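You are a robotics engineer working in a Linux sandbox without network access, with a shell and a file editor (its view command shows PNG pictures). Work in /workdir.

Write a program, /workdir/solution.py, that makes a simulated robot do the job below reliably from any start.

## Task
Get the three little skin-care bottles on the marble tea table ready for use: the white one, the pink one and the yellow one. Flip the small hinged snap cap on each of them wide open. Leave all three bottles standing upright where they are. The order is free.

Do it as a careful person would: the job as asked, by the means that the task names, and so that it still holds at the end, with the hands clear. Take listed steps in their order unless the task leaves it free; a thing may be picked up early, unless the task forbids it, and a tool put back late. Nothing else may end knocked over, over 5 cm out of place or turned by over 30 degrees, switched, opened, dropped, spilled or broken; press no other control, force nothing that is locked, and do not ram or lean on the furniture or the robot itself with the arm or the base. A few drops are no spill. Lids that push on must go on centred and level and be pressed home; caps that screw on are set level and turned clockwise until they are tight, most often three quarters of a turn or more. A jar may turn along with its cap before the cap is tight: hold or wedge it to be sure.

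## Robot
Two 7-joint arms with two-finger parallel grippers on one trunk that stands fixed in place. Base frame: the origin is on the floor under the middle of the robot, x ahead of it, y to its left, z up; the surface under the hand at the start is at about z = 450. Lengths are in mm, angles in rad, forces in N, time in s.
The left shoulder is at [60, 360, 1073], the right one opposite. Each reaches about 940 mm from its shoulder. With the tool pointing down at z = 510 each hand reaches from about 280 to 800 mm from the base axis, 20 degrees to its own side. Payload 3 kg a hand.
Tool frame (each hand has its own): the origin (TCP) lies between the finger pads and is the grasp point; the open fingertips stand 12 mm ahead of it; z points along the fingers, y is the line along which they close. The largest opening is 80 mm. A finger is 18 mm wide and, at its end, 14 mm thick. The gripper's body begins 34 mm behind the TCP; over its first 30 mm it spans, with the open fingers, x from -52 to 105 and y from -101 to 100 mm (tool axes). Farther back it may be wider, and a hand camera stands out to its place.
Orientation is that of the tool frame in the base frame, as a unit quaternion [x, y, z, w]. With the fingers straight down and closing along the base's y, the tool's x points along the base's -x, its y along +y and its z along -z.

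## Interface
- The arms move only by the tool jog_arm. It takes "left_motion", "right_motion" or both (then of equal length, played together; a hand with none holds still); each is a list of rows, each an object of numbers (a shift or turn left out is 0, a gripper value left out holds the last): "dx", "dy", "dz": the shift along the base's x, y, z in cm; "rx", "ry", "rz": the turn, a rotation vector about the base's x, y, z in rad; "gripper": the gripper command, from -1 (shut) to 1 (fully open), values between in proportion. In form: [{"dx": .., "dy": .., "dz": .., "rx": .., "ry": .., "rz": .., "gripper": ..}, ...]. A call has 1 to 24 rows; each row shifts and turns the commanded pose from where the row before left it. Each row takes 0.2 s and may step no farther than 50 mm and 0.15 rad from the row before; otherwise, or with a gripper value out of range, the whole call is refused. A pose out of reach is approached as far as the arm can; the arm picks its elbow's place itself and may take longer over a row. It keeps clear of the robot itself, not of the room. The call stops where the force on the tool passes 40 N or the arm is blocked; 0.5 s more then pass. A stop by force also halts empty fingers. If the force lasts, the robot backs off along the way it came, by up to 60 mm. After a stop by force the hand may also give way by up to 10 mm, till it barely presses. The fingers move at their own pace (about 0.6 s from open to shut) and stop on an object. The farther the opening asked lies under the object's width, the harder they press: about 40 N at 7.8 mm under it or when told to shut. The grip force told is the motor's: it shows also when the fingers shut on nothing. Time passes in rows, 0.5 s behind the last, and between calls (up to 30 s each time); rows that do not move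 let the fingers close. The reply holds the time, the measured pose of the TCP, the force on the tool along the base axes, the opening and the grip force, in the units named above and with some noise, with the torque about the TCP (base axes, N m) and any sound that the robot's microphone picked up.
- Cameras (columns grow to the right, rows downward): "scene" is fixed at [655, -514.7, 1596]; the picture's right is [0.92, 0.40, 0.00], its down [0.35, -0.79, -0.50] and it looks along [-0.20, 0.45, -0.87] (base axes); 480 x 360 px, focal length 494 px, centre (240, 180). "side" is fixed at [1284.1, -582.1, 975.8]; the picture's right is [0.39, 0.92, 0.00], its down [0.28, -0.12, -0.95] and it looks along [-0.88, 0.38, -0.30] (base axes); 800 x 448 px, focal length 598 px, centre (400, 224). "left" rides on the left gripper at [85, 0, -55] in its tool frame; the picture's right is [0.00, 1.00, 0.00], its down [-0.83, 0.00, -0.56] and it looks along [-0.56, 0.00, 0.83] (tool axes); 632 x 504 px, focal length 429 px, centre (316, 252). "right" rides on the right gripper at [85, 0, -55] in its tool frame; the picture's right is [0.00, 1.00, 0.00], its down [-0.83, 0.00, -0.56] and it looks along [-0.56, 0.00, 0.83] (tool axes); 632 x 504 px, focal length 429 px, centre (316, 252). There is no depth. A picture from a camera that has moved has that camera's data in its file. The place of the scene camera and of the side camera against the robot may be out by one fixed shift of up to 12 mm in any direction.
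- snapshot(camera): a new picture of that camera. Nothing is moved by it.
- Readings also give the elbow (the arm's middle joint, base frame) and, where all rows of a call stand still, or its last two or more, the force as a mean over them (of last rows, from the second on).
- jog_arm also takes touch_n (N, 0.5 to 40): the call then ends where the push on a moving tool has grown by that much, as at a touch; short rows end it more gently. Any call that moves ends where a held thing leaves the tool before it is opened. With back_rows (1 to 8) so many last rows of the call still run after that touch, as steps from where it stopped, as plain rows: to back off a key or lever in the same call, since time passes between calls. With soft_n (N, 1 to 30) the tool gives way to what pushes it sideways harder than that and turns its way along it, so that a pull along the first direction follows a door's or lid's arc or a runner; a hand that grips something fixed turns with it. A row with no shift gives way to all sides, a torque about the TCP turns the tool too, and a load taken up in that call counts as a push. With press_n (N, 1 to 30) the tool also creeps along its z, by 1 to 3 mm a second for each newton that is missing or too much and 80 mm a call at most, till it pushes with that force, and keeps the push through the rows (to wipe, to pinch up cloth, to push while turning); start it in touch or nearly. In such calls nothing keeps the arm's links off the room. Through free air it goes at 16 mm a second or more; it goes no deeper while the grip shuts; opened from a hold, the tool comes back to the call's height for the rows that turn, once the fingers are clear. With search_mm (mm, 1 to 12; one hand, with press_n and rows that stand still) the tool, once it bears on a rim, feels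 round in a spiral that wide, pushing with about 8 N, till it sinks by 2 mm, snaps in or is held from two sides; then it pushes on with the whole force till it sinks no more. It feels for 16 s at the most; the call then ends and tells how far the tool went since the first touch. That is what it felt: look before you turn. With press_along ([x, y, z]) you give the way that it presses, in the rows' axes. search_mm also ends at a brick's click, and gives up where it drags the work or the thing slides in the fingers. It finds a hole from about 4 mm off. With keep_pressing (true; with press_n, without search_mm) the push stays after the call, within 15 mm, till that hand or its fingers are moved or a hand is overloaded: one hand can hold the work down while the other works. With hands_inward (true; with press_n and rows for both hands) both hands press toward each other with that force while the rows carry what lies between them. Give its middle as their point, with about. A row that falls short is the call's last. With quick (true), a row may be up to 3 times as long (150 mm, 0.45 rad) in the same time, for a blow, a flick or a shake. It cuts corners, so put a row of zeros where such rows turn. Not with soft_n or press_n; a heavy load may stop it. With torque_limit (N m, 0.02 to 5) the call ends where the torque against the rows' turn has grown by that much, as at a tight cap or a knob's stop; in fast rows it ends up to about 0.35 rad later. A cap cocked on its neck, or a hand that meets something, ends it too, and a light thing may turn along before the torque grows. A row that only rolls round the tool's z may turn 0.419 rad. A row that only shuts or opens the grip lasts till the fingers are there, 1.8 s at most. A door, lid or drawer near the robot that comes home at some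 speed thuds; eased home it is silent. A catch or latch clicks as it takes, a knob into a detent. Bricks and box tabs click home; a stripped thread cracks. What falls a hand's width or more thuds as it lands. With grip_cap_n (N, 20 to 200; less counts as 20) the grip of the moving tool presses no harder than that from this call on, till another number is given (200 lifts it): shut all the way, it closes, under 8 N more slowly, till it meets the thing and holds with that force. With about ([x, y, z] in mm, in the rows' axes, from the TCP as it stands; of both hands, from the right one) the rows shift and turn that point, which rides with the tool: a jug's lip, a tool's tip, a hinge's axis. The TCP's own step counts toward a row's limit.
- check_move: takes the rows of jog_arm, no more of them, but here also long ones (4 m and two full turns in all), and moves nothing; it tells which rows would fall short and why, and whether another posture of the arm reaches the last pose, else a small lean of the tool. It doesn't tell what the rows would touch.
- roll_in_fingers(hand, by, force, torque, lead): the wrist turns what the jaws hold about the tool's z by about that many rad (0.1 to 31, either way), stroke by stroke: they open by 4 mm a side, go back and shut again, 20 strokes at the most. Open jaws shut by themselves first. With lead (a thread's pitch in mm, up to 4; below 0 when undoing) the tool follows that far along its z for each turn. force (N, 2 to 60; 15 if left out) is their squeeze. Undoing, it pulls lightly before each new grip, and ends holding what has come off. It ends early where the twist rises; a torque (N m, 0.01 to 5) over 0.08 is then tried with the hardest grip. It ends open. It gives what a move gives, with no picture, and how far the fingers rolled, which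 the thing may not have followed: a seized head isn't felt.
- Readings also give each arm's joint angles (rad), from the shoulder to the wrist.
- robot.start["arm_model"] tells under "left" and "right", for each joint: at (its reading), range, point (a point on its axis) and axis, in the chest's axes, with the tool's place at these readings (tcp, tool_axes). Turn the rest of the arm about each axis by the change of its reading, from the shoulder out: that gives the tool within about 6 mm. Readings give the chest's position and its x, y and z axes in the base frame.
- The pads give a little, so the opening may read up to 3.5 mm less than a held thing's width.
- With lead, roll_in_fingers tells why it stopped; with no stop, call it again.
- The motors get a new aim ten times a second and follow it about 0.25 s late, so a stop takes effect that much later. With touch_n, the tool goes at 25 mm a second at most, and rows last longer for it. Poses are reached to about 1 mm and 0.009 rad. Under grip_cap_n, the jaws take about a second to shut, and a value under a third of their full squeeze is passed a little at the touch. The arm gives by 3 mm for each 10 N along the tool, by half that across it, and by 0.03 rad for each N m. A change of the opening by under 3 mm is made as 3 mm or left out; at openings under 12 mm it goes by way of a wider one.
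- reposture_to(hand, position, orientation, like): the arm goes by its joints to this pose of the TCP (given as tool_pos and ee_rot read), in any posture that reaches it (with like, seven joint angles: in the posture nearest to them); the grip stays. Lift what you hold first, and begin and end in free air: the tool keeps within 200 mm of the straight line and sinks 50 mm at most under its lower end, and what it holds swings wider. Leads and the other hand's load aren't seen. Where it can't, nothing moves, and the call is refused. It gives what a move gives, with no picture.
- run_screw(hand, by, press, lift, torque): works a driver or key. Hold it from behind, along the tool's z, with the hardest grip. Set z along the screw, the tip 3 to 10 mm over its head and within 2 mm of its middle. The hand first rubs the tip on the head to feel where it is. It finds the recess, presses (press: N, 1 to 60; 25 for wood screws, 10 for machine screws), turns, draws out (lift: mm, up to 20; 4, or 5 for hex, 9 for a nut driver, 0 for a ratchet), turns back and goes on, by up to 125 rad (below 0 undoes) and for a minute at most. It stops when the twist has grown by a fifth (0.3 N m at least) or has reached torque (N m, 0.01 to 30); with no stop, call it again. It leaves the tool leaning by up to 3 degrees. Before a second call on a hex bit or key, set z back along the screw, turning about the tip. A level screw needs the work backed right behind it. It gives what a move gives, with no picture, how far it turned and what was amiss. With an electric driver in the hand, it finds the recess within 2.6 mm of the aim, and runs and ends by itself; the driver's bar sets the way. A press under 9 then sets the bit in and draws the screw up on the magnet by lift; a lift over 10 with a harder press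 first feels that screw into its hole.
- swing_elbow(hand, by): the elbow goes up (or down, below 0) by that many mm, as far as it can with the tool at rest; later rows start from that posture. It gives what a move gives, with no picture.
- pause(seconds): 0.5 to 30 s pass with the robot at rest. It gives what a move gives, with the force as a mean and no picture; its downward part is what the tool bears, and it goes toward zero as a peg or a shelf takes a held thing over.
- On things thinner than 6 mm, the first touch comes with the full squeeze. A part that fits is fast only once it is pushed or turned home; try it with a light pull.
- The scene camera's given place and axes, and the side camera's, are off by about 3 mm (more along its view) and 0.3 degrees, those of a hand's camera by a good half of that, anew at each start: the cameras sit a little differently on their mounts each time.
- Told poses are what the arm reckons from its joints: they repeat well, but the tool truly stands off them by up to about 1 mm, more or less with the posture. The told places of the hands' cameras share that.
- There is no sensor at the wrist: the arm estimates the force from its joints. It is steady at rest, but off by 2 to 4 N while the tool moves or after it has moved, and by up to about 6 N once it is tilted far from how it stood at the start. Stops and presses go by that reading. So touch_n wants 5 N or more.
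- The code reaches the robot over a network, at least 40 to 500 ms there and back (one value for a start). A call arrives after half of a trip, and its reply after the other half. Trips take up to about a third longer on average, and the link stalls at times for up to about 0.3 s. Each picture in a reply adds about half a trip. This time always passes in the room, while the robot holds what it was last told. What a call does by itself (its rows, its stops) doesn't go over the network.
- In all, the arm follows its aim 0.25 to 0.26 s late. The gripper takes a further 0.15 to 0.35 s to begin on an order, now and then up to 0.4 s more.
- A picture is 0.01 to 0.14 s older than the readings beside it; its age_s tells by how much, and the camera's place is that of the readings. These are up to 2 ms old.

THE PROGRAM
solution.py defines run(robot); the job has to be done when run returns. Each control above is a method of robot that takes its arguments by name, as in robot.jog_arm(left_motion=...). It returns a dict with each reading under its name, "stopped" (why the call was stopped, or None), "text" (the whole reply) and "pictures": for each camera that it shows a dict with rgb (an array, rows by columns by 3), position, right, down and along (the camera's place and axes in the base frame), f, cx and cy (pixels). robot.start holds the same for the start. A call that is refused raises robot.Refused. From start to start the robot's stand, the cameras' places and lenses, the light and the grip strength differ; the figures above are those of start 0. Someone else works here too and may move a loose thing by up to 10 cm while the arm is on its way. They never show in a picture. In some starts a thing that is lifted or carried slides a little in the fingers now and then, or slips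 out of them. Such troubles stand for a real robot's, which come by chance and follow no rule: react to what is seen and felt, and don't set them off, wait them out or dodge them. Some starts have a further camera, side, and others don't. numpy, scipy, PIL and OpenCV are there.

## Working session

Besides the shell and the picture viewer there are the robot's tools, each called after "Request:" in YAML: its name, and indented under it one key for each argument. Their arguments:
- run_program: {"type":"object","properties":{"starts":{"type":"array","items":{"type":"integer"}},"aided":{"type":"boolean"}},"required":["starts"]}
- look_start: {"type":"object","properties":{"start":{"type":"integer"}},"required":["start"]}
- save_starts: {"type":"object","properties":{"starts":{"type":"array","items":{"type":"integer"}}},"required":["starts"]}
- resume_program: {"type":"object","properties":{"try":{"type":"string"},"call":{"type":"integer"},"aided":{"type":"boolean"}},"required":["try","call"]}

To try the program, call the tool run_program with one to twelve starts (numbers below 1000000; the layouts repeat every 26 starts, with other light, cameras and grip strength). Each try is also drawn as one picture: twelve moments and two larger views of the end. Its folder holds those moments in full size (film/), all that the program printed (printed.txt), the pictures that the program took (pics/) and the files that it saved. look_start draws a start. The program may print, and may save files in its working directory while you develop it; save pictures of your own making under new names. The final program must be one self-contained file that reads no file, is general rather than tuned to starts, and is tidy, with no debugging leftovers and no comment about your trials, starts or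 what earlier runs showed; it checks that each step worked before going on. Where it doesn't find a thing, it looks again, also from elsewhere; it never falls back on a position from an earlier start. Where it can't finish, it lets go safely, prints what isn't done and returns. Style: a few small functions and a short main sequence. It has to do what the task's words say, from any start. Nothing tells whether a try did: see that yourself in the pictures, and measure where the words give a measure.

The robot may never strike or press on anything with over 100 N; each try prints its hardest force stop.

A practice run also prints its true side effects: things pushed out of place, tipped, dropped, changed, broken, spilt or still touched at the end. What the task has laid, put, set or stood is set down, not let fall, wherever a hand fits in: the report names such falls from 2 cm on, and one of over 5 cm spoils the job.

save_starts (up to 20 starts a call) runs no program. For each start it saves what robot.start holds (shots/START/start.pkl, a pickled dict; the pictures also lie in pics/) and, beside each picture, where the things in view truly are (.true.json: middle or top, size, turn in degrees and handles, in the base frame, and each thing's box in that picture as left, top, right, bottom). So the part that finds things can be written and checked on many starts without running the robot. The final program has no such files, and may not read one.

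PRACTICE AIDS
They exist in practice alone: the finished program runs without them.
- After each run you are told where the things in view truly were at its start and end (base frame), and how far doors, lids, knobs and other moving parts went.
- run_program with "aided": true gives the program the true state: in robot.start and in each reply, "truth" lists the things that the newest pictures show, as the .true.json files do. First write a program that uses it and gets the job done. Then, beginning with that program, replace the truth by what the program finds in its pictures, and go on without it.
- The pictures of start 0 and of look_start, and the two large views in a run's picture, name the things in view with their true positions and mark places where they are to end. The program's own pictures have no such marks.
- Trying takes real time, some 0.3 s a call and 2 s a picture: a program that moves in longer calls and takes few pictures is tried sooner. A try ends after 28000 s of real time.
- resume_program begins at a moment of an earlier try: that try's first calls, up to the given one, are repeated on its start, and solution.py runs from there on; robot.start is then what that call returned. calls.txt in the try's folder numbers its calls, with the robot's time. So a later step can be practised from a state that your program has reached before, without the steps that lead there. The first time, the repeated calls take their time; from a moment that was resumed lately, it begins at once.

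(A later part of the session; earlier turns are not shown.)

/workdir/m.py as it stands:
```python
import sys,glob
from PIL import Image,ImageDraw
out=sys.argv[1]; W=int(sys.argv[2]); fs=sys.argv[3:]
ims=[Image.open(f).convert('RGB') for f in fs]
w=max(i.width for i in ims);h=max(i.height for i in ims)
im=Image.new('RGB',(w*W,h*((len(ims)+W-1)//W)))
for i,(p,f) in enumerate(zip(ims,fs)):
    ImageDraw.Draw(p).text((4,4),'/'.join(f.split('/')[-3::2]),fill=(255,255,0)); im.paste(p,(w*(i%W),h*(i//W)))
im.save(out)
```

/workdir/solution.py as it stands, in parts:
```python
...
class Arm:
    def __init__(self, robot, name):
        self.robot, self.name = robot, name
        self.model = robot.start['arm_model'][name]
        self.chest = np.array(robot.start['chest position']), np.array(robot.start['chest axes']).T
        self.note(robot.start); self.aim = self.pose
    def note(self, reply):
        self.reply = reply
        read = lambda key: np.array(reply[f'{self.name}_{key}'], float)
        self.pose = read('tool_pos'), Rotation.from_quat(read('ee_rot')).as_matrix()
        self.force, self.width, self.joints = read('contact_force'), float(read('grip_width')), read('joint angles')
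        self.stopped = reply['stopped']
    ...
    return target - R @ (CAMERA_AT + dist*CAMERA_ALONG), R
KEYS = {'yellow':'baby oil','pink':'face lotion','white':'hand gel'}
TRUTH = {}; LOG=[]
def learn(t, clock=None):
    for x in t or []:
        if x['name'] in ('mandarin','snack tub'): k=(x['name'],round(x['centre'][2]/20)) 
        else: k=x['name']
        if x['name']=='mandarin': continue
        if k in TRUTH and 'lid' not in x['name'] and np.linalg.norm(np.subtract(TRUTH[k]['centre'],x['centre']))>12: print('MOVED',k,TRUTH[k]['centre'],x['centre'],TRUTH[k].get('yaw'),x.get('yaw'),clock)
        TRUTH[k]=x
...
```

View /tmp/a.png

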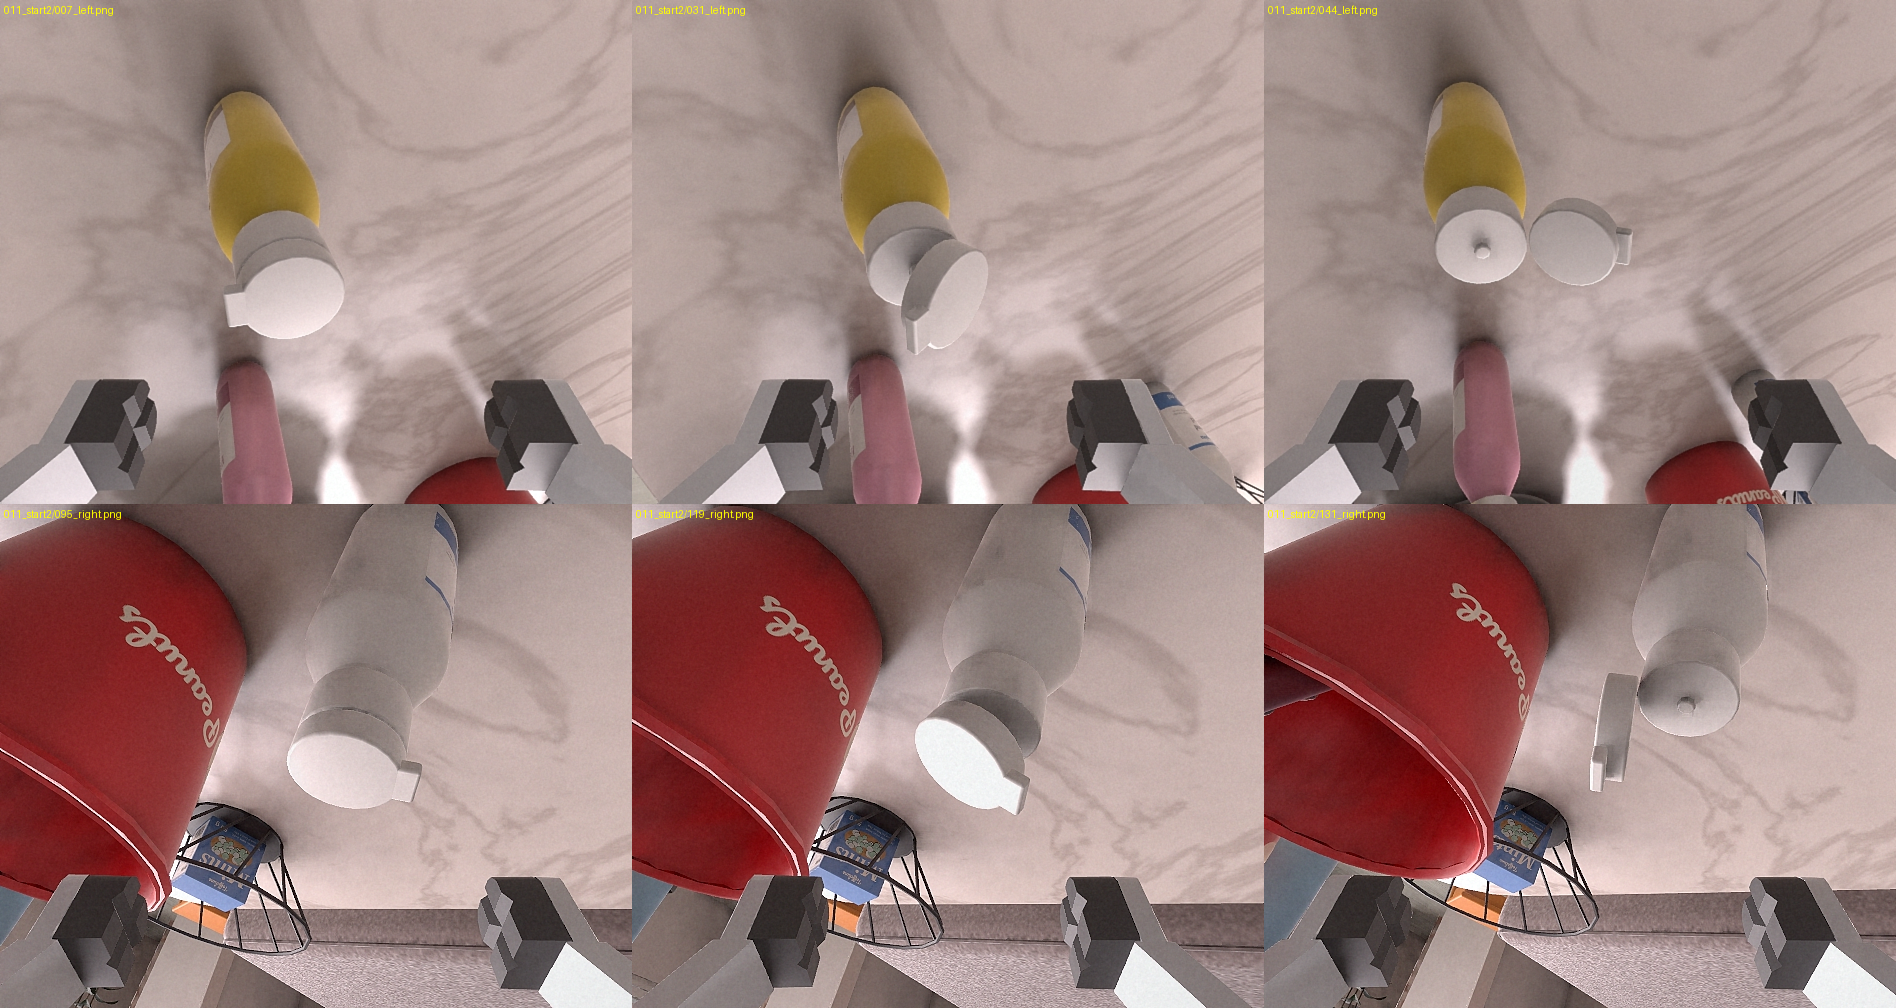

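```bash
cd /workdir && for r in 004 005 006 007 009; do echo "=== $r"; sed -n '/^def run/,$p' runs/${r}_start1/solution.py | cut -c1-200; grep -v '^move' runs/${r}_start1/printed.txt | cut -c1-190 | head -14; done
```

```text
=== 004
def run(robot):
    b=Bot(robot)
    T={t['name']:t for t in robot.start['truth']} if isinstance(robot.start['truth'],list) else robot.start['truth']
    print(robot.start['truth'])
    c=np.array([450,220,585.])
    R=frame([0,0,-1],[-1,0,0])
    r=b.move('left',c+[0,0,150],R); print(r['text']); print(r['pictures'].keys())
    b.move('left',c+[0,0,60],R); b.snap('left'); print(b.last['text'])
    b.move('left',c+[0,0,25],R); b.snap('left')
    b.move('left',c+[0,0,60],R)
    R=frame([0,0,-1],[0,1,0])
    b.move('left',c+[0,0,60],R); b.snap('left')
    b.move('left',c+[0,0,25],R); b.snap('left')
    b.move('left',c+[0,0,80],R)
    # camera looks straight down
    R=frame([-0.56,0,-0.83],[-1,0,0])
    b.move('left',c+[0,0,100]-R@np.array([85,0,-55.]),R); b.snap('left')
    b.move('left',c+[0,0,250],frame([0,0,-1],[0,1,0]))
    R=tool(-90,50)
    b.move('left',c+[0,60,100],R)
    R=frame([0,0.5,-0.866],[0,1,0])
    b.move('left',c+[0,0,100],R)
    b.move('left',c+[0,-20,45],R); b.snap('left')
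    b.snap('side')
[{'name': 'hand gel bottle lid', 'centre': [715.0, -89.0, 593.0], 'handles': [[726.0, -74.0, 596.0]], 'moves': 'turns', 'axis': [0.82, -0.57, 0.0], 'pivot': [706.0, -104.0, 588.0], 'now': -0
clock: 1.4
left_tool_pos: [449.6, 221.0, 734.4]
left_ee_rot: [-0.001, 1.0, 0.0, 0.0]
left_contact_force: [-0.4, -0.6, 0.0]
left_moment: [-0.09, -0.18, -0.12]
left_grip_width: 80.0
left_gripper_force: 0.0
left_joint angles: [0.304, 0.466, 0.016, 2.602, -0.108, 0.073, 0.428]
left_elbow: [264.9, 294.0, 1318.1]
right_tool_pos: [565.3, -195.9, 816.3]
right_ee_rot: [0.0, 1.0, 0.0, 0.0]
right_contact_force: [-1.2, 0.6, 0.1]
right_moment: [-0.05, -0.07, 0.01]
=== 005
def run(robot):
    b=Bot(robot)
    T={t['name']:t for t in robot.start['truth']} if isinstance(robot.start['truth'],list) else robot.start['truth']
    c=np.array([450,220,585.])
    R=frame([0,0,-1],[-1,0,0])
    r=b.move('left',c+[0,0,150],R)
    b.move('left',c+[0,0,60],R); b.snap('left')
    b.move('left',c+[0,0,25],R); b.snap('left')
    b.move('left',c+[0,0,60],R)
    R=frame([0,0,-1],[0,1,0])
    b.move('left',c+[0,0,60],R); b.snap('left')
    b.move('left',c+[0,0,25],R); b.snap('left')
    b.move('left',c+[0,0,80],R)
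    # camera looks straight down
    R=frame([-0.56,0,-0.83],[-1,0,0])
    b.move('left',c+[0,0,100]-R@np.array([85,0,-55.]),R); b.snap('left')
    b.move('left',c+[0,0,250],frame([0,0,-1],[0,1,0]))
    R=tool(-90,50)
    b.move('left',c+[0,60,100],R)
    R=frame([0,0.5,-0.866],[0,1,0])
    b.move('left',c+[0,0,100],R)
    b.move('left',c+[0,-20,45],R); b.snap('left')
    b.snap('side')
=== 006
def run(robot):
    b=Bot(robot); h='left'; key='baby'
    c=np.array([450,220,578.]); piv=c+[17,0,0]
    observer(b,'right',c,90)
    R=frame([0,0,-1],[0,1,0])
    b.move(h,c+[-3,0,80],R,grip=0.4)
    b.move(h,c+[-3,0,13.5],R,step=15); b.move(h,c+[-3,0,13.5],R)
    b.snap('right'); rep(b,h,key)
    jog(b,h,[row(g=-1)]+[row()]*3); rep(b,h,key,'shut'); b.snap('right'); b.snap('left')
    jog(b,h,[row((0,0,-1.))]*4+[row()]*2); rep(b,h,key,'press')
    for i in range(8):
        p,_=b.pose(h)
        jog(b,h,[row(w=(0,0.03,0))]*2+[row()]*2,about=list(piv-p)); rep(b,h,key,'rot%d'%i); 
        if i%2: b.snap('right')
    jog(b,h,[row((0,0,1.))]*3+[row()]*2); rep(b,h,key,'unpress')
    jog(b,h,[row(g=0.4)]+[row()]*3); rep(b,h,key,'open'); b.snap('right')
    p,R=b.pose(h)
    b.move(h,p-R[:,2]*50,R);b.snap('right'); rep(b,h,key,'away')
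 [446.4, 219.3, 591.8] F [-1.1, -0.1, 0.1] M [-0.14, -0.07, 0.17] w 55.9 0.0 lid -0.0 piv [466.0, 220.0, 578.0] ax [0.0, 1.0, 0.0] | bot [450.0, 220.0, 514.0] yaw -90.0 tilt 0 None []
shut [446.5, 219.4, 591.7] F [-1.3, -0.3, 0.1] M [-0.1, -0.08, 0.17] w 36.1 27.3 lid -0.0 piv [465.0, 220.0, 579.0] ax [0.0, 1.0, 0.0] | bot [449.0, 220.0, 514.0] yaw -90.0 tilt 1 None []
press [447.4, 219.8, 591.2] F [-0.2, 0.1, 7.3] M [-0.29, -0.07, 0.06] w 35.9 27.3 lid -0.0 piv [466.0, 220.0, 579.0] ax [0.0, 1.0, 0.0] | bot [450.0, 220.0, 514.0] yaw -90.0 tilt 0 None []
rot0 [449.6, 219.8, 591.9] F [1.7, -0.8, 5.8] M [-0.16, -0.59, -0.12] w 35.9 26.3 lid 0.3 piv [468.0, 220.0, 579.0] ax [0.0, 1.0, 0.0] | bot [450.0, 220.0, 514.0] yaw -90.0 tilt 2 None []
rot1 [448.8, 219.9, 592.4] F [1.1, -1.3, 6.0] M [0.0, -0.26, -0.35] w 36.1 26.9 lid 0.1 piv [466.0, 220.0, 578.0] ax [0.0, 1.0, 0.0] | bot [443.0, 221.0, 516.0] yaw -90.0 tilt 6 None []
rot2 [448.5, 219.4, 591.4] F [-0.3, -1.8, -0.3] M [-0.17, -0.07, -0.13] w 36.6 27.0 lid -0.0 piv [465.0, 220.0, 578.0] ax [0.0, 1.0, 0.01] | bot [442.0, 221.0, 516.0] yaw -90.0 tilt 6 None [
rot3 [449.8, 219.6, 591.6] F [0.1, -0.7, 0.6] M [-0.21, -0.05, -0.03] w 36.6 27.3 lid 0.0 piv [466.0, 220.0, 578.0] ax [0.0, 1.0, 0.01] | bot [439.0, 221.0, 517.0] yaw -90.0 tilt 10 None []
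rot4 [450.1, 219.8, 592.4] F [0.3, -0.3, -0.1] M [-0.26, -0.11, -0.11] w 36.6 26.9 lid 0.0 piv [465.0, 221.0, 577.0] ax [0.0, 1.0, 0.01] | bot [435.0, 221.0, 518.0] yaw -90.0 tilt 13 None []
rot5 [451.8, 219.3, 593.8] F [-0.2, -0.2, -2.6] M [-0.27, -0.33, -0.02] w 36.6 26.8 lid 0.0 piv [466.0, 220.0, 578.0] ax [0.0, 1.0, 0.01] | bot [432.0, 221.0, 520.0] yaw -90.0 tilt 16 None [
rot6 [452.2, 219.8, 594.3] F [-0.1, 0.0, -2.3] M [-0.16, 0.04, -0.07] w 36.6 26.6 lid 0.0 piv [465.0, 220.0, 577.0] ax [0.01, 1.0, 0.0] | bot [428.0, 221.0, 522.0] yaw -90.0 tilt 20 None []
rot7 [453.2, 219.9, 595.4] F [0.3, 0.1, -3.2] M [-0.12, 0.01, 0.04] w 36.6 26.8 lid 0.0 piv [465.0, 221.0, 578.0] ax [0.01, 1.0, 0.01] | bot [425.0, 221.0, 525.0] yaw -90.0 tilt 23 None []
unpress [453.2, 220.2, 598.2] F [0.4, 0.7, -3.5] M [-0.29, -0.05, -0.25] w 36.6 27.3 lid 0.0 piv [465.0, 221.0, 581.0] ax [0.01, 1.0, 0.01] | bot [425.0, 221.0, 528.0] yaw -90.0 tilt 23 None
open [453.0, 220.0, 599.0] F [0.2, 0.6, -1.4] M [-0.31, -0.07, -0.26] w 55.7 0.0 lid -0.0 piv [470.0, 222.0, 568.0] ax [0.01, 1.0, 0.0] | bot [428.0, 222.0, 516.0] yaw -90.0 tilt 24 None []
away [476.1, 219.5, 643.1] F [-0.1, -1.2, -1.6] M [-0.19, 0.02, -0.21] w 55.7 0.2 lid 0.0 piv [550.0, 220.0, 455.0] ax [0.01, 0.99, 0.12] | bot [486.0, 219.0, 472.0] yaw -90.0 tilt 90 None [
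=== 007
def run(robot):
    b=Bot(robot); h='left'; key='baby'
    T={t['name']:t for t in robot.start['truth']}
    piv=np.array(T['baby oil bottle lid']['pivot']); c=piv-[17,0,0]
    observer(b,'right',c,90)
    R=frame([0,0,-1],[0,1,0])
    b.move(h,c+[-3,0,80],R,grip=0.4)
    b.move(h,c+[-3,0,13.5],R,step=15); b.move(h,c+[-3,0,13.5],R)
    b.snap('right'); rep(b,h,key)
    jog(b,h,[row(g=-1)]+[row()]*3); rep(b,h,key,'shut')
    jog(b,h,[row()]*10,press_n=25); rep(b,h,key,'press'); b.snap('right')
    for i in range(10):
        p,_=b.pose(h)
        jog(b,h,[row(w=(0,0.015,0))]*2+[row()]*2,about=list(piv-p),press_n=25,press_along=[0,0,-1],keep_pressing=True); rep(b,h,key,'rot%d'%i); 
        if i%2: b.snap('right')
        if state(b.last,key)[1]>6: return
    jog(b,h,[row((0,0,1.))]*3+[row()]*2); rep(b,h,key,'unpress')
    jog(b,h,[row(g=0.4)]+[row()]*3); rep(b,h,key,'open'); b.snap('right')
    p,R=b.pose(h)
    b.move(h,p-R[:,2]*50,R);b.snap('right'); rep(b,h,key,'away')
 [445.8, 219.6, 590.9] F [-0.7, 0.1, -0.1] M [-0.17, 0.05, 0.04] w 55.9 0.1 lid -0.0 piv [466.0, 220.0, 578.0] ax [0.0, 1.0, 0.0] | bot [450.0, 220.0, 514.0] yaw -90.0 tilt 0 None []
shut [445.8, 219.9, 590.8] F [-0.6, 0.8, 2.3] M [0.24, -0.01, 0.05] w 36.1 27.6 lid -0.0 piv [465.0, 220.0, 579.0] ax [0.0, 1.0, 0.0] | bot [449.0, 220.0, 514.0] yaw -90.0 tilt 1 None []
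press [448.2, 219.8, 589.9] F [-2.8, 1.1, 22.9] M [-0.27, -0.23, 0.09] w 35.6 26.5 lid -0.0 piv [467.0, 220.0, 579.0] ax [0.0, 1.0, 0.0] | bot [450.0, 220.0, 514.0] yaw -90.0 tilt 0 None []
rot0 [450.0, 219.1, 590.0] F [0.0, 0.7, 22.4] M [-0.16, -0.51, -0.03] w 35.9 26.3 lid 0.1 piv [468.0, 219.0, 579.0] ax [0.0, 1.0, 0.01] | bot [451.0, 220.0, 514.0] yaw -90.0 tilt 1 None []
rot1 [451.8, 219.0, 590.0] F [1.5, 0.7, 27.2] M [0.03, -0.78, 0.02] w 35.9 25.9 lid 0.1 piv [470.0, 219.0, 579.0] ax [0.0, 1.0, 0.01] | bot [452.0, 220.0, 515.0] yaw -90.0 tilt 2 None []
rot2 [453.7, 219.0, 590.5] F [3.5, -0.1, 25.1] M [-0.23, -0.94, -0.08] w 35.9 26.7 lid 0.3 piv [472.0, 219.0, 578.0] ax [0.0, 1.0, 0.01] | bot [452.0, 220.0, 515.0] yaw -90.0 tilt 3 None []
rot3 [450.2, 219.0, 591.4] F [-0.7, 1.6, 29.8] M [-0.28, -0.28, -0.14] w 35.9 26.7 lid 5.4 piv [468.0, 219.0, 579.0] ax [0.0, 1.0, 0.01] | bot [450.0, 220.0, 514.0] yaw -90.0 tilt 1 None []
rot4 [451.7, 219.6, 591.8] F [-0.1, 0.1, 27.3] M [-0.03, -0.51, -0.04] w 35.9 26.6 lid 6.7 piv [469.0, 220.0, 579.0] ax [0.0, 1.0, 0.0] | bot [451.0, 220.0, 514.0] yaw -90.0 tilt 1 None []
rot5 [452.5, 219.4, 592.6] F [-0.1, 0.5, 26.0] M [-0.1, -0.5, -0.24] w 35.9 26.8 lid 8.6 piv [469.0, 219.0, 579.0] ax [0.0, 1.0, 0.0] | bot [451.0, 220.0, 514.0] yaw -90.0 tilt 1 None []
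rot6 [452.8, 219.3, 593.0] F [-0.7, 1.2, 26.2] M [-0.17, -0.43, 0.0] w 35.9 26.4 lid 10.0 piv [469.0, 219.0, 579.0] ax [0.0, 1.0, 0.0] | bot [451.0, 220.0, 514.0] yaw -90.0 tilt 1 None []
rot7 [453.5, 219.1, 593.3] F [0.2, 0.8, 25.3] M [-0.18, -0.45, -0.06] w 35.9 26.6 lid 11.5 piv [469.0, 219.0, 579.0] ax [0.0, 1.0, 0.0] | bot [451.0, 220.0, 515.0] yaw -90.0 tilt 2 None []
rot8 [453.7, 219.2, 593.8] F [0.4, 1.0, 25.9] M [-0.05, -0.42, -0.25] w 36.1 27.2 lid 13.6 piv [469.0, 219.0, 579.0] ax [0.0, 1.0, 0.0] | bot [451.0, 220.0, 514.0] yaw -90.0 tilt 1 None []
rot9 [454.2, 219.2, 594.2] F [0.1, 1.6, 25.3] M [-0.28, -0.41, -0.06] w 36.1 27.1 lid 15.5 piv [469.0, 219.0, 579.0] ax [0.0, 1.0, 0.0] | bot [451.0, 220.0, 514.0] yaw -90.0 tilt 1 None []
unpress [453.4, 219.7, 594.5] F [-1.0, 1.5, 20.4] M [-0.19, -0.46, -0.1] w 35.9 26.5 lid 17.4 piv [468.0, 220.0, 578.0] ax [0.0, 1.0, 0.0] | bot [452.0, 220.0, 514.0] yaw -90.0 tilt 0 None [
=== 009
def run(robot):
    b=Bot(robot)
    import time
    for h,c,ang in (('right',(715,-90,600),55),('right',(765,-90,600),55),('right',(430,20,600),180),('left',(450,220,590),180),('right',(450,220,590),180),('left',(370,220,590),180)):
        for side in (1,-1):
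            for lean,roll in ((15,0),(15,-20)):
                p0,R0=b.pose(h); rows=[]
                for dz,l in ((100,lean),(0,lean),(0,lean-22),(50,0)):
                    p=np.array(c)+[0,0,dz]; R=grasp(ang,l,roll,side)
                    rows.append(row(p-p0,Rot.from_matrix(R@R0.T).as_rotvec())); p0,R0=p,R
                t=time.time(); r=robot.check_move(**{h+'_motion':rows})
                print(h,c,side,lean,roll,'%.1f'%(time.time()-t),r)
right (715, -90, 600) 1 15 0 0.4 {'stopped': None, 'text': 'every row is in reach', 'every row is in reach': '', 'pictures': {}}
right (715, -90, 600) 1 15 -20 0.4 {'stopped': None, 'text': 'every row is in reach', 'every row is in reach': '', 'pictures': {}}
right (715, -90, 600) -1 15 0 0.4 {'stopped': None, 'text': 'every row is in reach', 'every row is in reach': '', 'pictures': {}}
right (715, -90, 600) -1 15 -20 0.4 {'stopped': None, 'text': 'every row is in reach', 'every row is in reach': '', 'pictures': {}}
right (765, -90, 600) 1 15 0 0.6 {'stopped': None, 'text': 'right hand would fall short: row 1, 2, 3 (row 1: the arm is stretched; short by 10.0 mm and 0.017 rad; another posture of the arm 
right (765, -90, 600) 1 15 -20 0.6 {'stopped': None, 'text': 'right hand would fall short: row 2 (row 2: the arm is stretched; short by 24.0 mm and 0.0 rad; another posture of the arm reache
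right (765, -90, 600) -1 15 0 0.7 {'stopped': None, 'text': 'right hand would fall short: row 1, 2, 3 (row 1: the arm is stretched; short by 12.0 mm and 0.105 rad; another posture of the arm
right (765, -90, 600) -1 15 -20 0.7 {'stopped': None, 'text': 'right hand would fall short: row 2 (row 2: the arm is stretched; short by 24.0 mm and 0.0 rad; another posture of the arm reach
right (430, 20, 600) 1 15 0 0.4 {'stopped': None, 'text': 'every row is in reach', 'every row is in reach': '', 'pictures': {}}
right (430, 20, 600) 1 15 -20 0.3 {'stopped': None, 'text': 'every row is in reach', 'every row is in reach': '', 'pictures': {}}
right (430, 20, 600) -1 15 0 0.4 {'stopped': None, 'text': 'every row is in reach', 'every row is in reach': '', 'pictures': {}}
right (430, 20, 600) -1 15 -20 0.4 {'stopped': None, 'text': 'every row is in reach', 'every row is in reach': '', 'pictures': {}}
left (450, 220, 590) 1 15 0 0.3 {'stopped': None, 'text': 'every row is in reach', 'every row is in reach': '', 'pictures': {}}
left (450, 220, 590) 1 15 -20 0.4 {'stopped': None, 'text': 'every row is in reach', 'every row is in reach': '', 'pictures': {}}
```

```bash
cd /workdir && sed -n '/^def survey/,/^def do/p' aided1.py | head -30; cd runs/010_start1/pics && python3 ../../../m.py /tmp/a.png 3 008_left.png 010_left.png 018_right.png 020_right.png 039_left.png 045_left.png 050_left.png 130_right.png 136_right.png
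```

```text
(no output)
```

View /tmp/a.png

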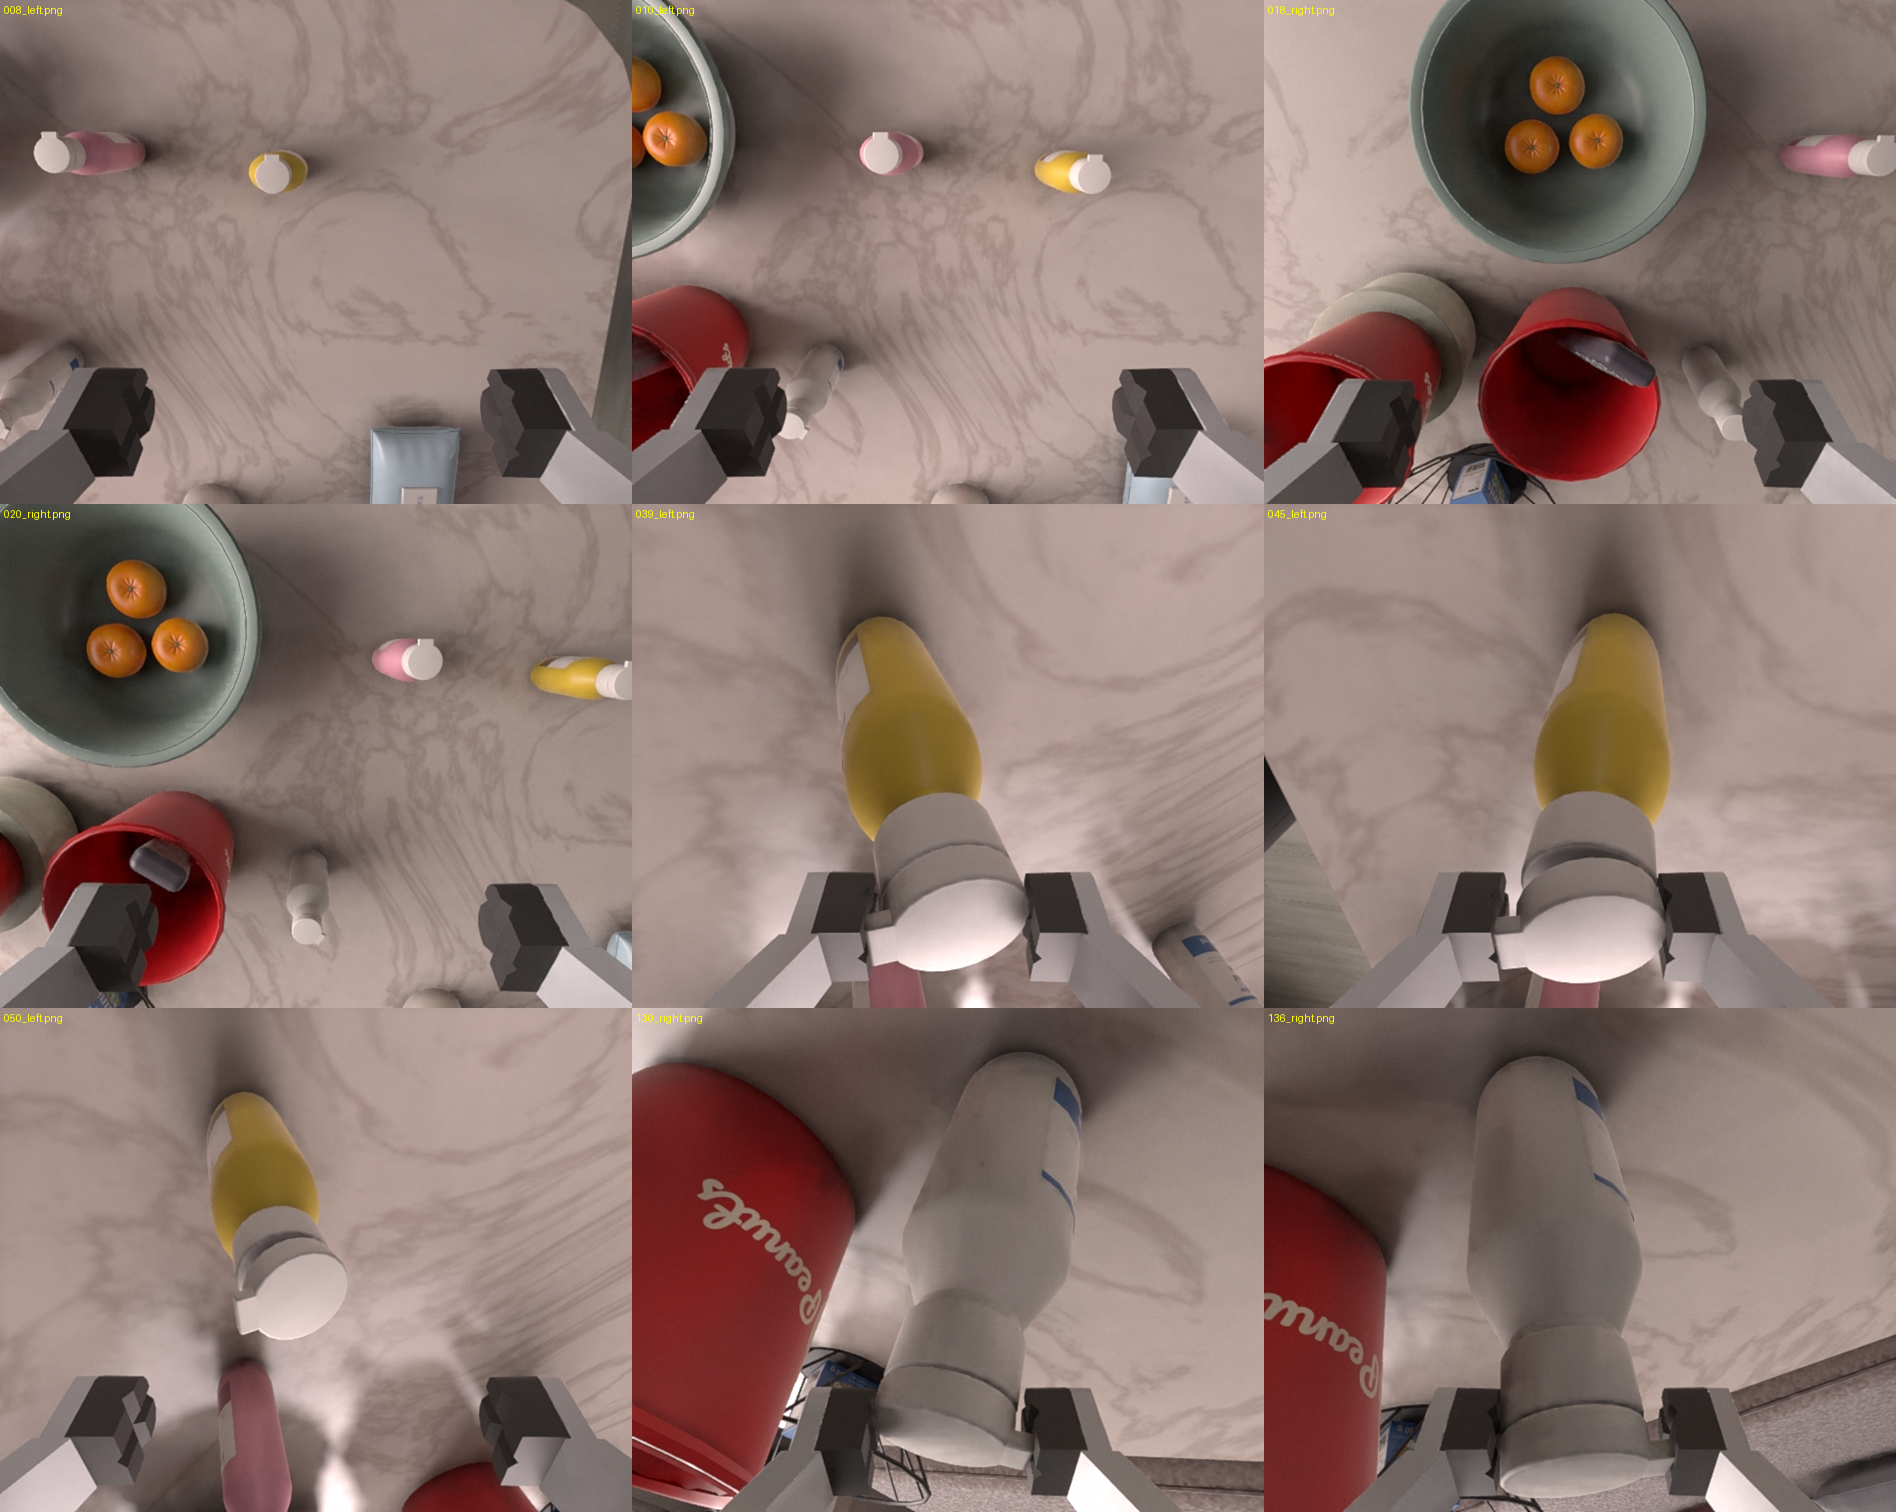

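```bash
cd /workdir && cat > sim2d.py <<'E'
import numpy as np
LID=np.array([[0.5,0],[32.5,0],[32.5,6],[38.5,6],[38.5,10],[0.5,10]])
def rot(t): c,s=np.cos(t),np.sin(t); return np.array([[c,-s],[s,c]])
def contact(th,hx,P,lam,L=18):
    """deepest contact: returns depth, point, normal (onto lid)"""
    u=np.array([np.sin(lam),np.cos(lam)]); n=np.array([-np.cos(lam),np.sin(lam)])
    R=rot(th); V=LID@R.T+[hx,0]; best=(-9,None,None)
    for v in V[[1,3,4]]:
        s=(v-P)@u; d=-(v-P)@n
        if 0<s<L and -9<d<14:
            c=(d,v,n) if d<s else (s,v,-u)
            if c[0]>best[0]: best=c
    for C in (P,P+u*L):
        x,y=R.T@(C-[hx,0])
        if 0<x<32.5 and 0<y<10:
            c=(y,C,R@[0,1]) if y<32.5-x else (32.5-x,C,R@[-1,0])
            if c[0]>best[0]: best=c
        elif 32.5<=x<38.5 and 6<y<10:
            c=(y-6,C,R@[0,1]) if y-6<38.5-x else (38.5-x,C,R@[-1,0])
            if c[0]>best[0]: best=c
    return best
def sim(path,th,lam,mu=2.0):
    th=np.radians(th); hx=0; worst=0
    pts=np.concatenate([np.linspace(a,b,max(2,int(np.linalg.norm(b-a)/0.05)),endpoint=False) for a,b in zip(path,path[1:])])
    for P0,P in zip(pts,pts[1:]):
        v=P-P0
        for _ in range(3):
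            d,c,n=contact(th,hx,P,lam)
            if d<=1e-4: break
            r=c-[hx,0]; t=np.array([-r[1],r[0]]); tan=np.array([n[1],-n[0]])
            dth=d/(t@n) if t@n>1 else None
            ok=False
            if dth is not None:
                slip=(v-dth*t)@tan; F=n+mu*np.sign(slip)*tan
                ok=F@t/np.linalg.norm(F)>4
            if ok: th+=dth; hx=min(0,hx+0.01) if hx<0 else hx
            else:
                if abs(t[1])>3:
                    dth=max(v[1]/t[1],0); th+=dth
                    d2=contact(th,hx,P,lam)[0]; hx-=max(d2,0)/max(-n[0],.3)
                else: hx-=d
        worst=max(worst,-hx)
        if worst>12: break
    return np.degrees(th),worst
def polar(a,r): a=np.radians(a); return np.array([r*np.cos(a),r*np.sin(a)])
def table(name,path,lam=14):
    print(name)
    for th0 in (12,20,30,45):
        out=[]
        for ex in (-2.5,0,2.5):
            for ez in (-2.5,0,2.5):
                t,w=sim([p+[ex,ez] for p in path],th0,np.radians(lam)); out.append('%3.0f/%4.1f'%(t,w))
        print('  th0',th0,' '.join(out))
if __name__=='__main__':
    old=[polar(t,np.interp(t,[20,50,90,150],[38,34,33,29]))-[0,np.interp(t,[20,60,120],[3,5,0])] for t in range(22,90,6)]
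    table('old',[old[0]+[8,0]]+old)
    for nm,pp in dict(A=[(42,3),(32,3),(29,11),(24,20),(17,28),(8,34)],
                   B=[(44,5),(33,5),(30,13),(25,22),(18,30),(9,36)],
                   C=[(44,2),(31,2),(28,10),(23,19),(16,27),(7,33)],
                   D=[(44,4),(34,4),(31,12),(26,21),(19,29),(10,35)]).items():
        table(nm,[np.array(p,float) for p in pp])
E
time python3 sim2d.py
```

```text
old
  th0 12  35/12.0  33/12.0  32/12.0  42/12.0  40/12.0  38/12.0  36/12.0  37/12.0  40/12.0
  th0 20  79/11.4  65/12.0  84/ 6.3  52/12.0  62/10.9  77/ 8.0  46/12.0  60/11.5  65/10.6
  th0 30  89/ 8.1  91/ 7.7  84/ 4.4  75/10.1  65/10.6  84/ 4.7  56/12.0  63/ 8.4  74/ 5.5
  th0 45  93/ 2.6  92/ 2.6  90/ 2.6  88/ 2.4  88/ 2.5  84/ 1.8  82/ 2.4  83/ 2.4  74/ 0.3
A
  th0 12  80/ 3.6  72/ 4.2  72/ 4.8  76/ 1.1  68/ 1.7  69/ 2.3  66/ 0.3  64/ 0.0  65/ 0.0
  th0 20  80/ 0.0  72/ 0.7  72/ 1.3  76/ 0.0  68/ 0.0  69/ 0.0  66/ 0.3  64/ 0.0  65/ 0.0
  th0 30  80/ 0.0  72/ 0.0  72/ 0.0  76/ 0.0  68/ 0.0  69/ 0.0  66/ 0.3  64/ 0.0  65/ 0.0
  th0 45  80/ 0.0  72/ 0.0  72/ 0.0  76/ 0.0  68/ 0.0  69/ 0.0  66/ 0.1  64/ 0.0  65/ 0.0
B
  th0 12  71/ 3.1  71/ 3.7  71/ 4.3  66/ 0.6  67/ 1.2  66/ 1.8  63/ 0.0  63/ 0.0  57/ 0.0
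  th0 20  71/ 0.0  71/ 0.2  71/ 0.8  66/ 0.0  67/ 0.0  66/ 0.0  63/ 0.0  63/ 0.0  57/ 0.0
  th0 30  71/ 0.0  71/ 0.0  71/ 0.0  66/ 0.0  67/ 0.0  66/ 0.0  63/ 0.0  63/ 0.0  57/ 0.0
  th0 45  71/ 0.0  71/ 0.0  71/ 0.0  66/ 0.0  67/ 0.0  66/ 0.0  63/ 0.0  63/ 0.0  57/ 0.0
C
  th0 12  82/ 4.3  79/ 5.0  73/ 5.6  77/ 1.8  72/ 2.5  70/ 3.1  73/ 0.2  65/ 0.1  66/ 0.6
  th0 20  82/ 0.0  79/ 1.4  73/ 2.1  77/ 0.0  72/ 0.0  70/ 0.0  73/ 0.2  65/ 0.1  66/ 0.0
  th0 30  82/ 0.0  79/ 0.0  73/ 0.0  77/ 0.0  72/ 0.0  70/ 0.0  73/ 0.2  65/ 0.1  66/ 0.0
  th0 45  82/ 0.0  79/ 0.0  73/ 0.0  77/ 0.0  72/ 0.0  70/ 0.0  73/ 0.0  65/ 0.0  66/ 0.0
D
  th0 12  73/ 1.8  69/ 2.4  70/ 3.1  64/ 0.2  65/ 0.0  66/ 0.6  61/ 0.1  62/ 0.0  59/ 0.0
  th0 20  73/ 0.0  69/ 0.0  70/ 0.0  64/ 0.2  65/ 0.0  66/ 0.0  61/ 0.0  62/ 0.0  59/ 0.0
  th0 30  73/ 0.0  69/ 0.0  70/ 0.0  64/ 0.2  65/ 0.0  66/ 0.0  61/ 0.0  62/ 0.0  59/ 0.0
  th0 45  73/ 0.0  69/ 0.0  70/ 0.0  64/ 0.0  65/ 0.0  66/ 0.0  61/ 0.0  62/ 0.0  59/ 0.0
real	0m10.891s
user	0m10.837s
sys	0m0.015s
```

```bash
cd /workdir && df -h . | tail -1 && cat > motion.py <<'E'
import numpy as np
from scipy.spatial.transform import Rotation

UP = np.array([0.0, 0.0, 1.0])
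CAMERA_AT = np.array([85.0, 0.0, -55.0])
CAMERA_ALONG = np.array([-0.56, 0.0, 0.83])
TRAVEL_Z = 880
def level(a): return np.array([np.cos(a), np.sin(a), 0.0])
def turn(v): return Rotation.from_rotvec(v).as_matrix()
def rotvec(m): return Rotation.from_matrix(m).as_rotvec()
def row(d=(0,0,0), w=(0,0,0), opening=None):
    r = dict(zip(('dx','dy','dz','rx','ry','rz'), map(float, [*np.divide(d,10), *w])))
    return r if opening is None else dict(r, gripper=opening/40-1)
def down_frame(x): return np.stack([x, np.cross(-UP, x), -UP], 1)
def between(a, b): return b[0]-a[0], rotvec(b[1] @ a[1].T)
def raised(pose, by): return pose[0]+UP*by, pose[1]

class Trouble(Exception): pass

class Arm:
    def __init__(self, robot, name):
        self.robot, self.name = robot, name
        self.inward = 1 if name == 'right' else -1
        self.shoulder = np.add(robot.start['chest position'], robot.start['arm_model'][name]['point'][0])
        self.note(robot.start); self.aim = self.pose
    def note(self, reply):
        self.reply = reply
        read = lambda key: np.array(reply[f'{self.name}_{key}'], float)
        self.pose = read('tool_pos'), Rotation.from_quat(read('ee_rot')).as_matrix()
        self.width, self.squeeze, self.joints = float(read('grip_width')), float(read('gripper_force')), read('joint angles')
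        self.stopped = reply['stopped']
    def jog(self, rows, **options):
        for i in range(0, len(rows), 24):
            self.note(self.robot.jog_arm(**{self.name+'_motion': rows[i:i+24]}, **options))
            if self.stopped:
                self.aim = self.pose
                raise Trouble(self.stopped)
    def follow(self, poses, step=45, opening=None, **options):
        rows = []
        for pose in poses:
            d, w = between(self.aim, pose)
            n = int(max(np.linalg.norm(d)/step, np.linalg.norm(w)/0.14)) + 1
            rows += [row(d/n, w/n, opening)]*n
            self.aim = pose
        self.jog(rows, **options)
        d, w = between(self.pose, self.aim)
        if np.linalg.norm(d) > 6 or np.linalg.norm(w) > 0.05:
            self.aim = self.pose
            raise Trouble(f'fell short {d.round(1)} {w.round(2)} {self.joints}')
        return d
    def move(self, pose, **options):
        d = self.follow([pose], **options)
        if np.linalg.norm(d) > 1.8:
            self.aim = self.pose; self.follow([pose])
    def reaches(self, poses):
        rows = [row(*between(a, b)) for a, b in zip([self.aim]+poses, poses)]
        return 'short' not in self.robot.check_move(**{self.name+'_motion': rows})['text']
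    def travel(self, place):
        """Go to a place at travel height, fingers down, camera on the shoulder's side."""
        if self.pose[0][2] < TRAVEL_Z - 60:
            self.move(raised(self.aim, TRAVEL_Z - 50 - self.aim[0][2]), opening=80)
        out = place - self.shoulder; bearing = np.arctan2(out[1], out[0]); R = down_frame(-level(bearing))
        like = [self.inward*bearing, 0.4, 0, 2.1, 0, 0.6, 0]
        self.note(self.robot.reposture_to(hand=self.name, position=list(map(float, place)), orientation=Rotation.from_matrix(R).as_quat().tolist(), like=like))
        self.aim = self.pose
        if self.stopped: raise Trouble(self.stopped)
    def station(self, azimuth, radius):
        self.travel(np.r_[(self.shoulder + radius*level(self.inward*np.radians(azimuth)))[:2], TRAVEL_Z])
    def park(self): self.station(-25, 420)
    def grip(self, opening): self.jog([row(opening=opening), row()])
    def look(self):
        r = self.robot.snapshot(camera=self.name); self.truth = r.get('truth')
        return r['pictures'][self.name]

def view(target, R, dist): return target - R @ (CAMERA_AT + dist*CAMERA_ALONG), R

LIFT_PATH = [(46,4),(33.5,4),(30.5,12),(25.5,21),(18.5,29),(9,35)]
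PUSH_PATH = [(30,17),(23,17),(16,24),(8,29)] + [(r*np.cos(np.radians(t)), r*np.sin(np.radians(t))) for t, r in ((90,30),(105,30),(120,29),(135,28),(143,28),(149,28))]
class Plan:
    def __init__(self, cap, arm, lean, roll):
        self.hinge, self.front = cap[:3], level(cap[3])
        self.axis = np.cross(UP, self.front)
        side = np.sign(self.axis @ (arm.shoulder - self.hinge))
        self.R = turn(self.axis*np.radians(lean)) @ turn(-side*self.front*np.radians(roll)) @ down_frame(side*self.axis)
        self.across = self.R[:,1]*np.sign(self.R[:,1] @ self.front)
        self.pinch = self.at(19.5, 8, 0, 3)
        self.hover = raised(self.pinch, 55)
        self.lift = [self.at(*p, 26, 12) for p in LIFT_PATH]
        self.push = [self.at(*p, -14, 12) for p in PUSH_PATH]
    def at(self, ahead, up, across, along):
        return self.hinge + ahead*self.front + up*UP - across*self.across - along*self.R[:,2], self.R
    def pried(self, angle):
        swing = turn(-self.axis*np.radians(angle))
        return self.hinge + swing @ (self.pinch[0]-self.hinge), swing @ self.R
    def key_poses(self):
        return [raised(self.hover, 60), self.pinch, self.pried(24), self.hover, self.lift[0], self.lift[-1], raised(self.push[0], 50), self.push[0], self.push[-1]]
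E
cat > aided3.py <<'E'
import pickle
KEYS = {'yellow':'baby oil','pink':'face lotion','white':'hand gel'}
TRUTH = {}; LOG=[]; NOTES=[]
RNG=np.random.default_rng()
def learn(t, tag=None):
    for x in t or []:
        k=x['name']
        if k in ('mandarin','snack tub'): continue
        if k in TRUTH and 'lid' not in k and np.linalg.norm(np.subtract(TRUTH[k]['centre'],x['centre']))>15: print('MOVED',k,TRUTH[k]['centre'],x['centre'],TRUTH[k].get('yaw'),x.get('yaw'),tag)
        TRUTH[k]=x
def shot(arm, tag):
    pic = arm.look(); learn(arm.truth, tag)
    LOG.append((tag, arm.name, pic, dict(TRUTH), arm.pose, arm.width, [x['name'] for x in arm.truth or []])); return pic
def state(arm,col):
    learn(arm.reply.get('truth'))
    return round(TRUTH[KEYS[col]+' bottle lid']['now']), TRUTH.get(KEYS[col]+' bottle',{}).get('tilt',0)
def truecap(col):
    t = TRUTH[KEYS[col]+' bottle lid']; ax=np.array(t['axis'],float); f = -np.cross(ax, UP)
    return np.r_[t['pivot'], np.arctan2(f[1],f[0]), np.radians(t['now'])]
def do(arm, col, err):
    cap=truecap(col); centre=cap[:3]+16.5*level(cap[3])+10*UP
    arm.travel(np.r_[centre[:2], TRAVEL_Z-40]); R=arm.aim[1]
    for k,a in enumerate((0.6,-0.6)):
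        arm.move(view(centre+np.r_[RNG.normal(size=2)*8,0], turn(UP*a)@R, 210),opening=80); shot(arm,col+' inspect%d'%k)
    for lean,roll in ((14,0),(14,15),(14,25),(8,25),(2,25)):
        cap=truecap(col); out=cap[:3]-arm.shoulder; out[2]=0; out*=10/np.linalg.norm(out)
        if arm.reaches(Plan(cap+np.r_[out,0,0],arm,lean,roll).key_poses()): break
    else: print(col,'unreachable'); return
    plan=lambda: Plan(truecap(col)+err,arm,lean,roll)
    msg='%s %s l%d r%d err%s'%(col,arm.name[0],lean,roll,err[:3].round(1))
    def look(tag):
        P=plan(); arm.move(raised(P.hover,50),opening=80); shot(arm,col+' high '+tag); P=plan(); arm.move(P.hover); shot(arm,col+' hover '+tag); return plan()
    press = lambda n: dict(press_n=float(n), press_along=[0,0,-1])
    try:
        P=look('shut')
        arm.move(P.pinch,step=12,opening=60,touch_n=12); arm.grip(0); G=arm.squeeze
        N=NFUN(G); msg+=' w%.1f G%.0f N%.0f'%(arm.width,G,N)
        hinge=P.R.T@(P.hinge-P.pinch[0]); hz=lambda:(arm.pose[0]+arm.pose[1]@hinge)[2]
        z0=hz(); arm.jog([row()]*8,keep_pressing=True,**press(N)); z1=hz(); shot(arm,col+' held0'); msg+=' dz%.1f'%(z1-z0)
        for k in range(3):
            arm.jog([row(w=-P.axis*np.radians(1))]*8,about=list(arm.pose[1]@hinge),keep_pressing=True,**press(N))
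            lid,tilt=state(arm,col); msg+=' [%d/%d %.1f]'%(lid,tilt,hz()-z1); shot(arm,col+' held%d'%(k+1))
            if tilt>6 or hz()-z1<-6: break
        if tilt>6:
            arm.jog([row(w=P.axis*np.radians(1))]*(8*k+8),about=list(arm.pose[1]@hinge),keep_pressing=True,**press(N)); msg+=' BACK%s'%(state(arm,col),)
        arm.jog([row()]*6,**press(3)); arm.grip(60); arm.aim=arm.pose; msg+=' open%d/%d'%state(arm,col)
        arm.move(raised(arm.aim,35)); P=look('ajar')
        if state(arm,col)[0]>9:
            arm.move(raised(P.lift[0],50),opening=52); arm.move(P.lift[0],step=12,touch_n=12)
            msg+=' L'
            for part in (P.lift[1:3],P.lift[3:]): arm.follow(part,step=4); msg+=' %d/%d'%state(arm,col)
            arm.follow([(arm.aim[0]+6*P.front+6*UP,P.R),(arm.aim[0]+6*P.front+30*UP,P.R)],step=10); P=look('up'); msg+=' =%d'%state(arm,col)[0]
        if state(arm,col)[0]>50:
            arm.move(raised(P.push[0],50),opening=0); arm.move(P.push[0],step=12,touch_n=12); msg+=' P'
            for part in (P.push[1:3],P.push[3:5],P.push[5:8],P.push[8:]): arm.follow(part,step=4); msg+=' %d/%d'%state(arm,col)
            arm.follow([(arm.aim[0]+8*P.front+12*UP,P.R),(arm.aim[0]+8*P.front+45*UP,P.R)],step=10); P=look('open')
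    except Trouble as e: msg+=' TROUBLE %s'%e; arm.grip(80); arm.aim=arm.pose
    print(msg,'END %d/%d'%state(arm,col))
def run(robot):
    learn(robot.start['truth'])
    arms=[Arm(robot,'right'),Arm(robot,'left')]
    try:
        for a in arms: a.park()
        for a,n in zip(arms,(4,2)):
            for st in ((45,400),(10,540),(10,400),(45,560))[:n]: a.station(*st); shot(a,'survey')
            a.park()
        for col in KEYS:
            arm=min(arms,key=lambda a:abs(np.linalg.norm((truecap(col)[:3]-a.shoulder)[:2])-600))
            do(arm,col,np.r_[RNG.normal(size=3)*1.0,RNG.normal()*0.04,0]); arm.park()
    finally:
        pickle.dump(LOG,open('log.pkl','wb'))
NFUN=lambda G: np.clip(0.5*G+2,14,22)
E
cat motion.py aided3.py > solution.py
```

```text
/dev/vda        252G  1.7G   80G   3% /
```

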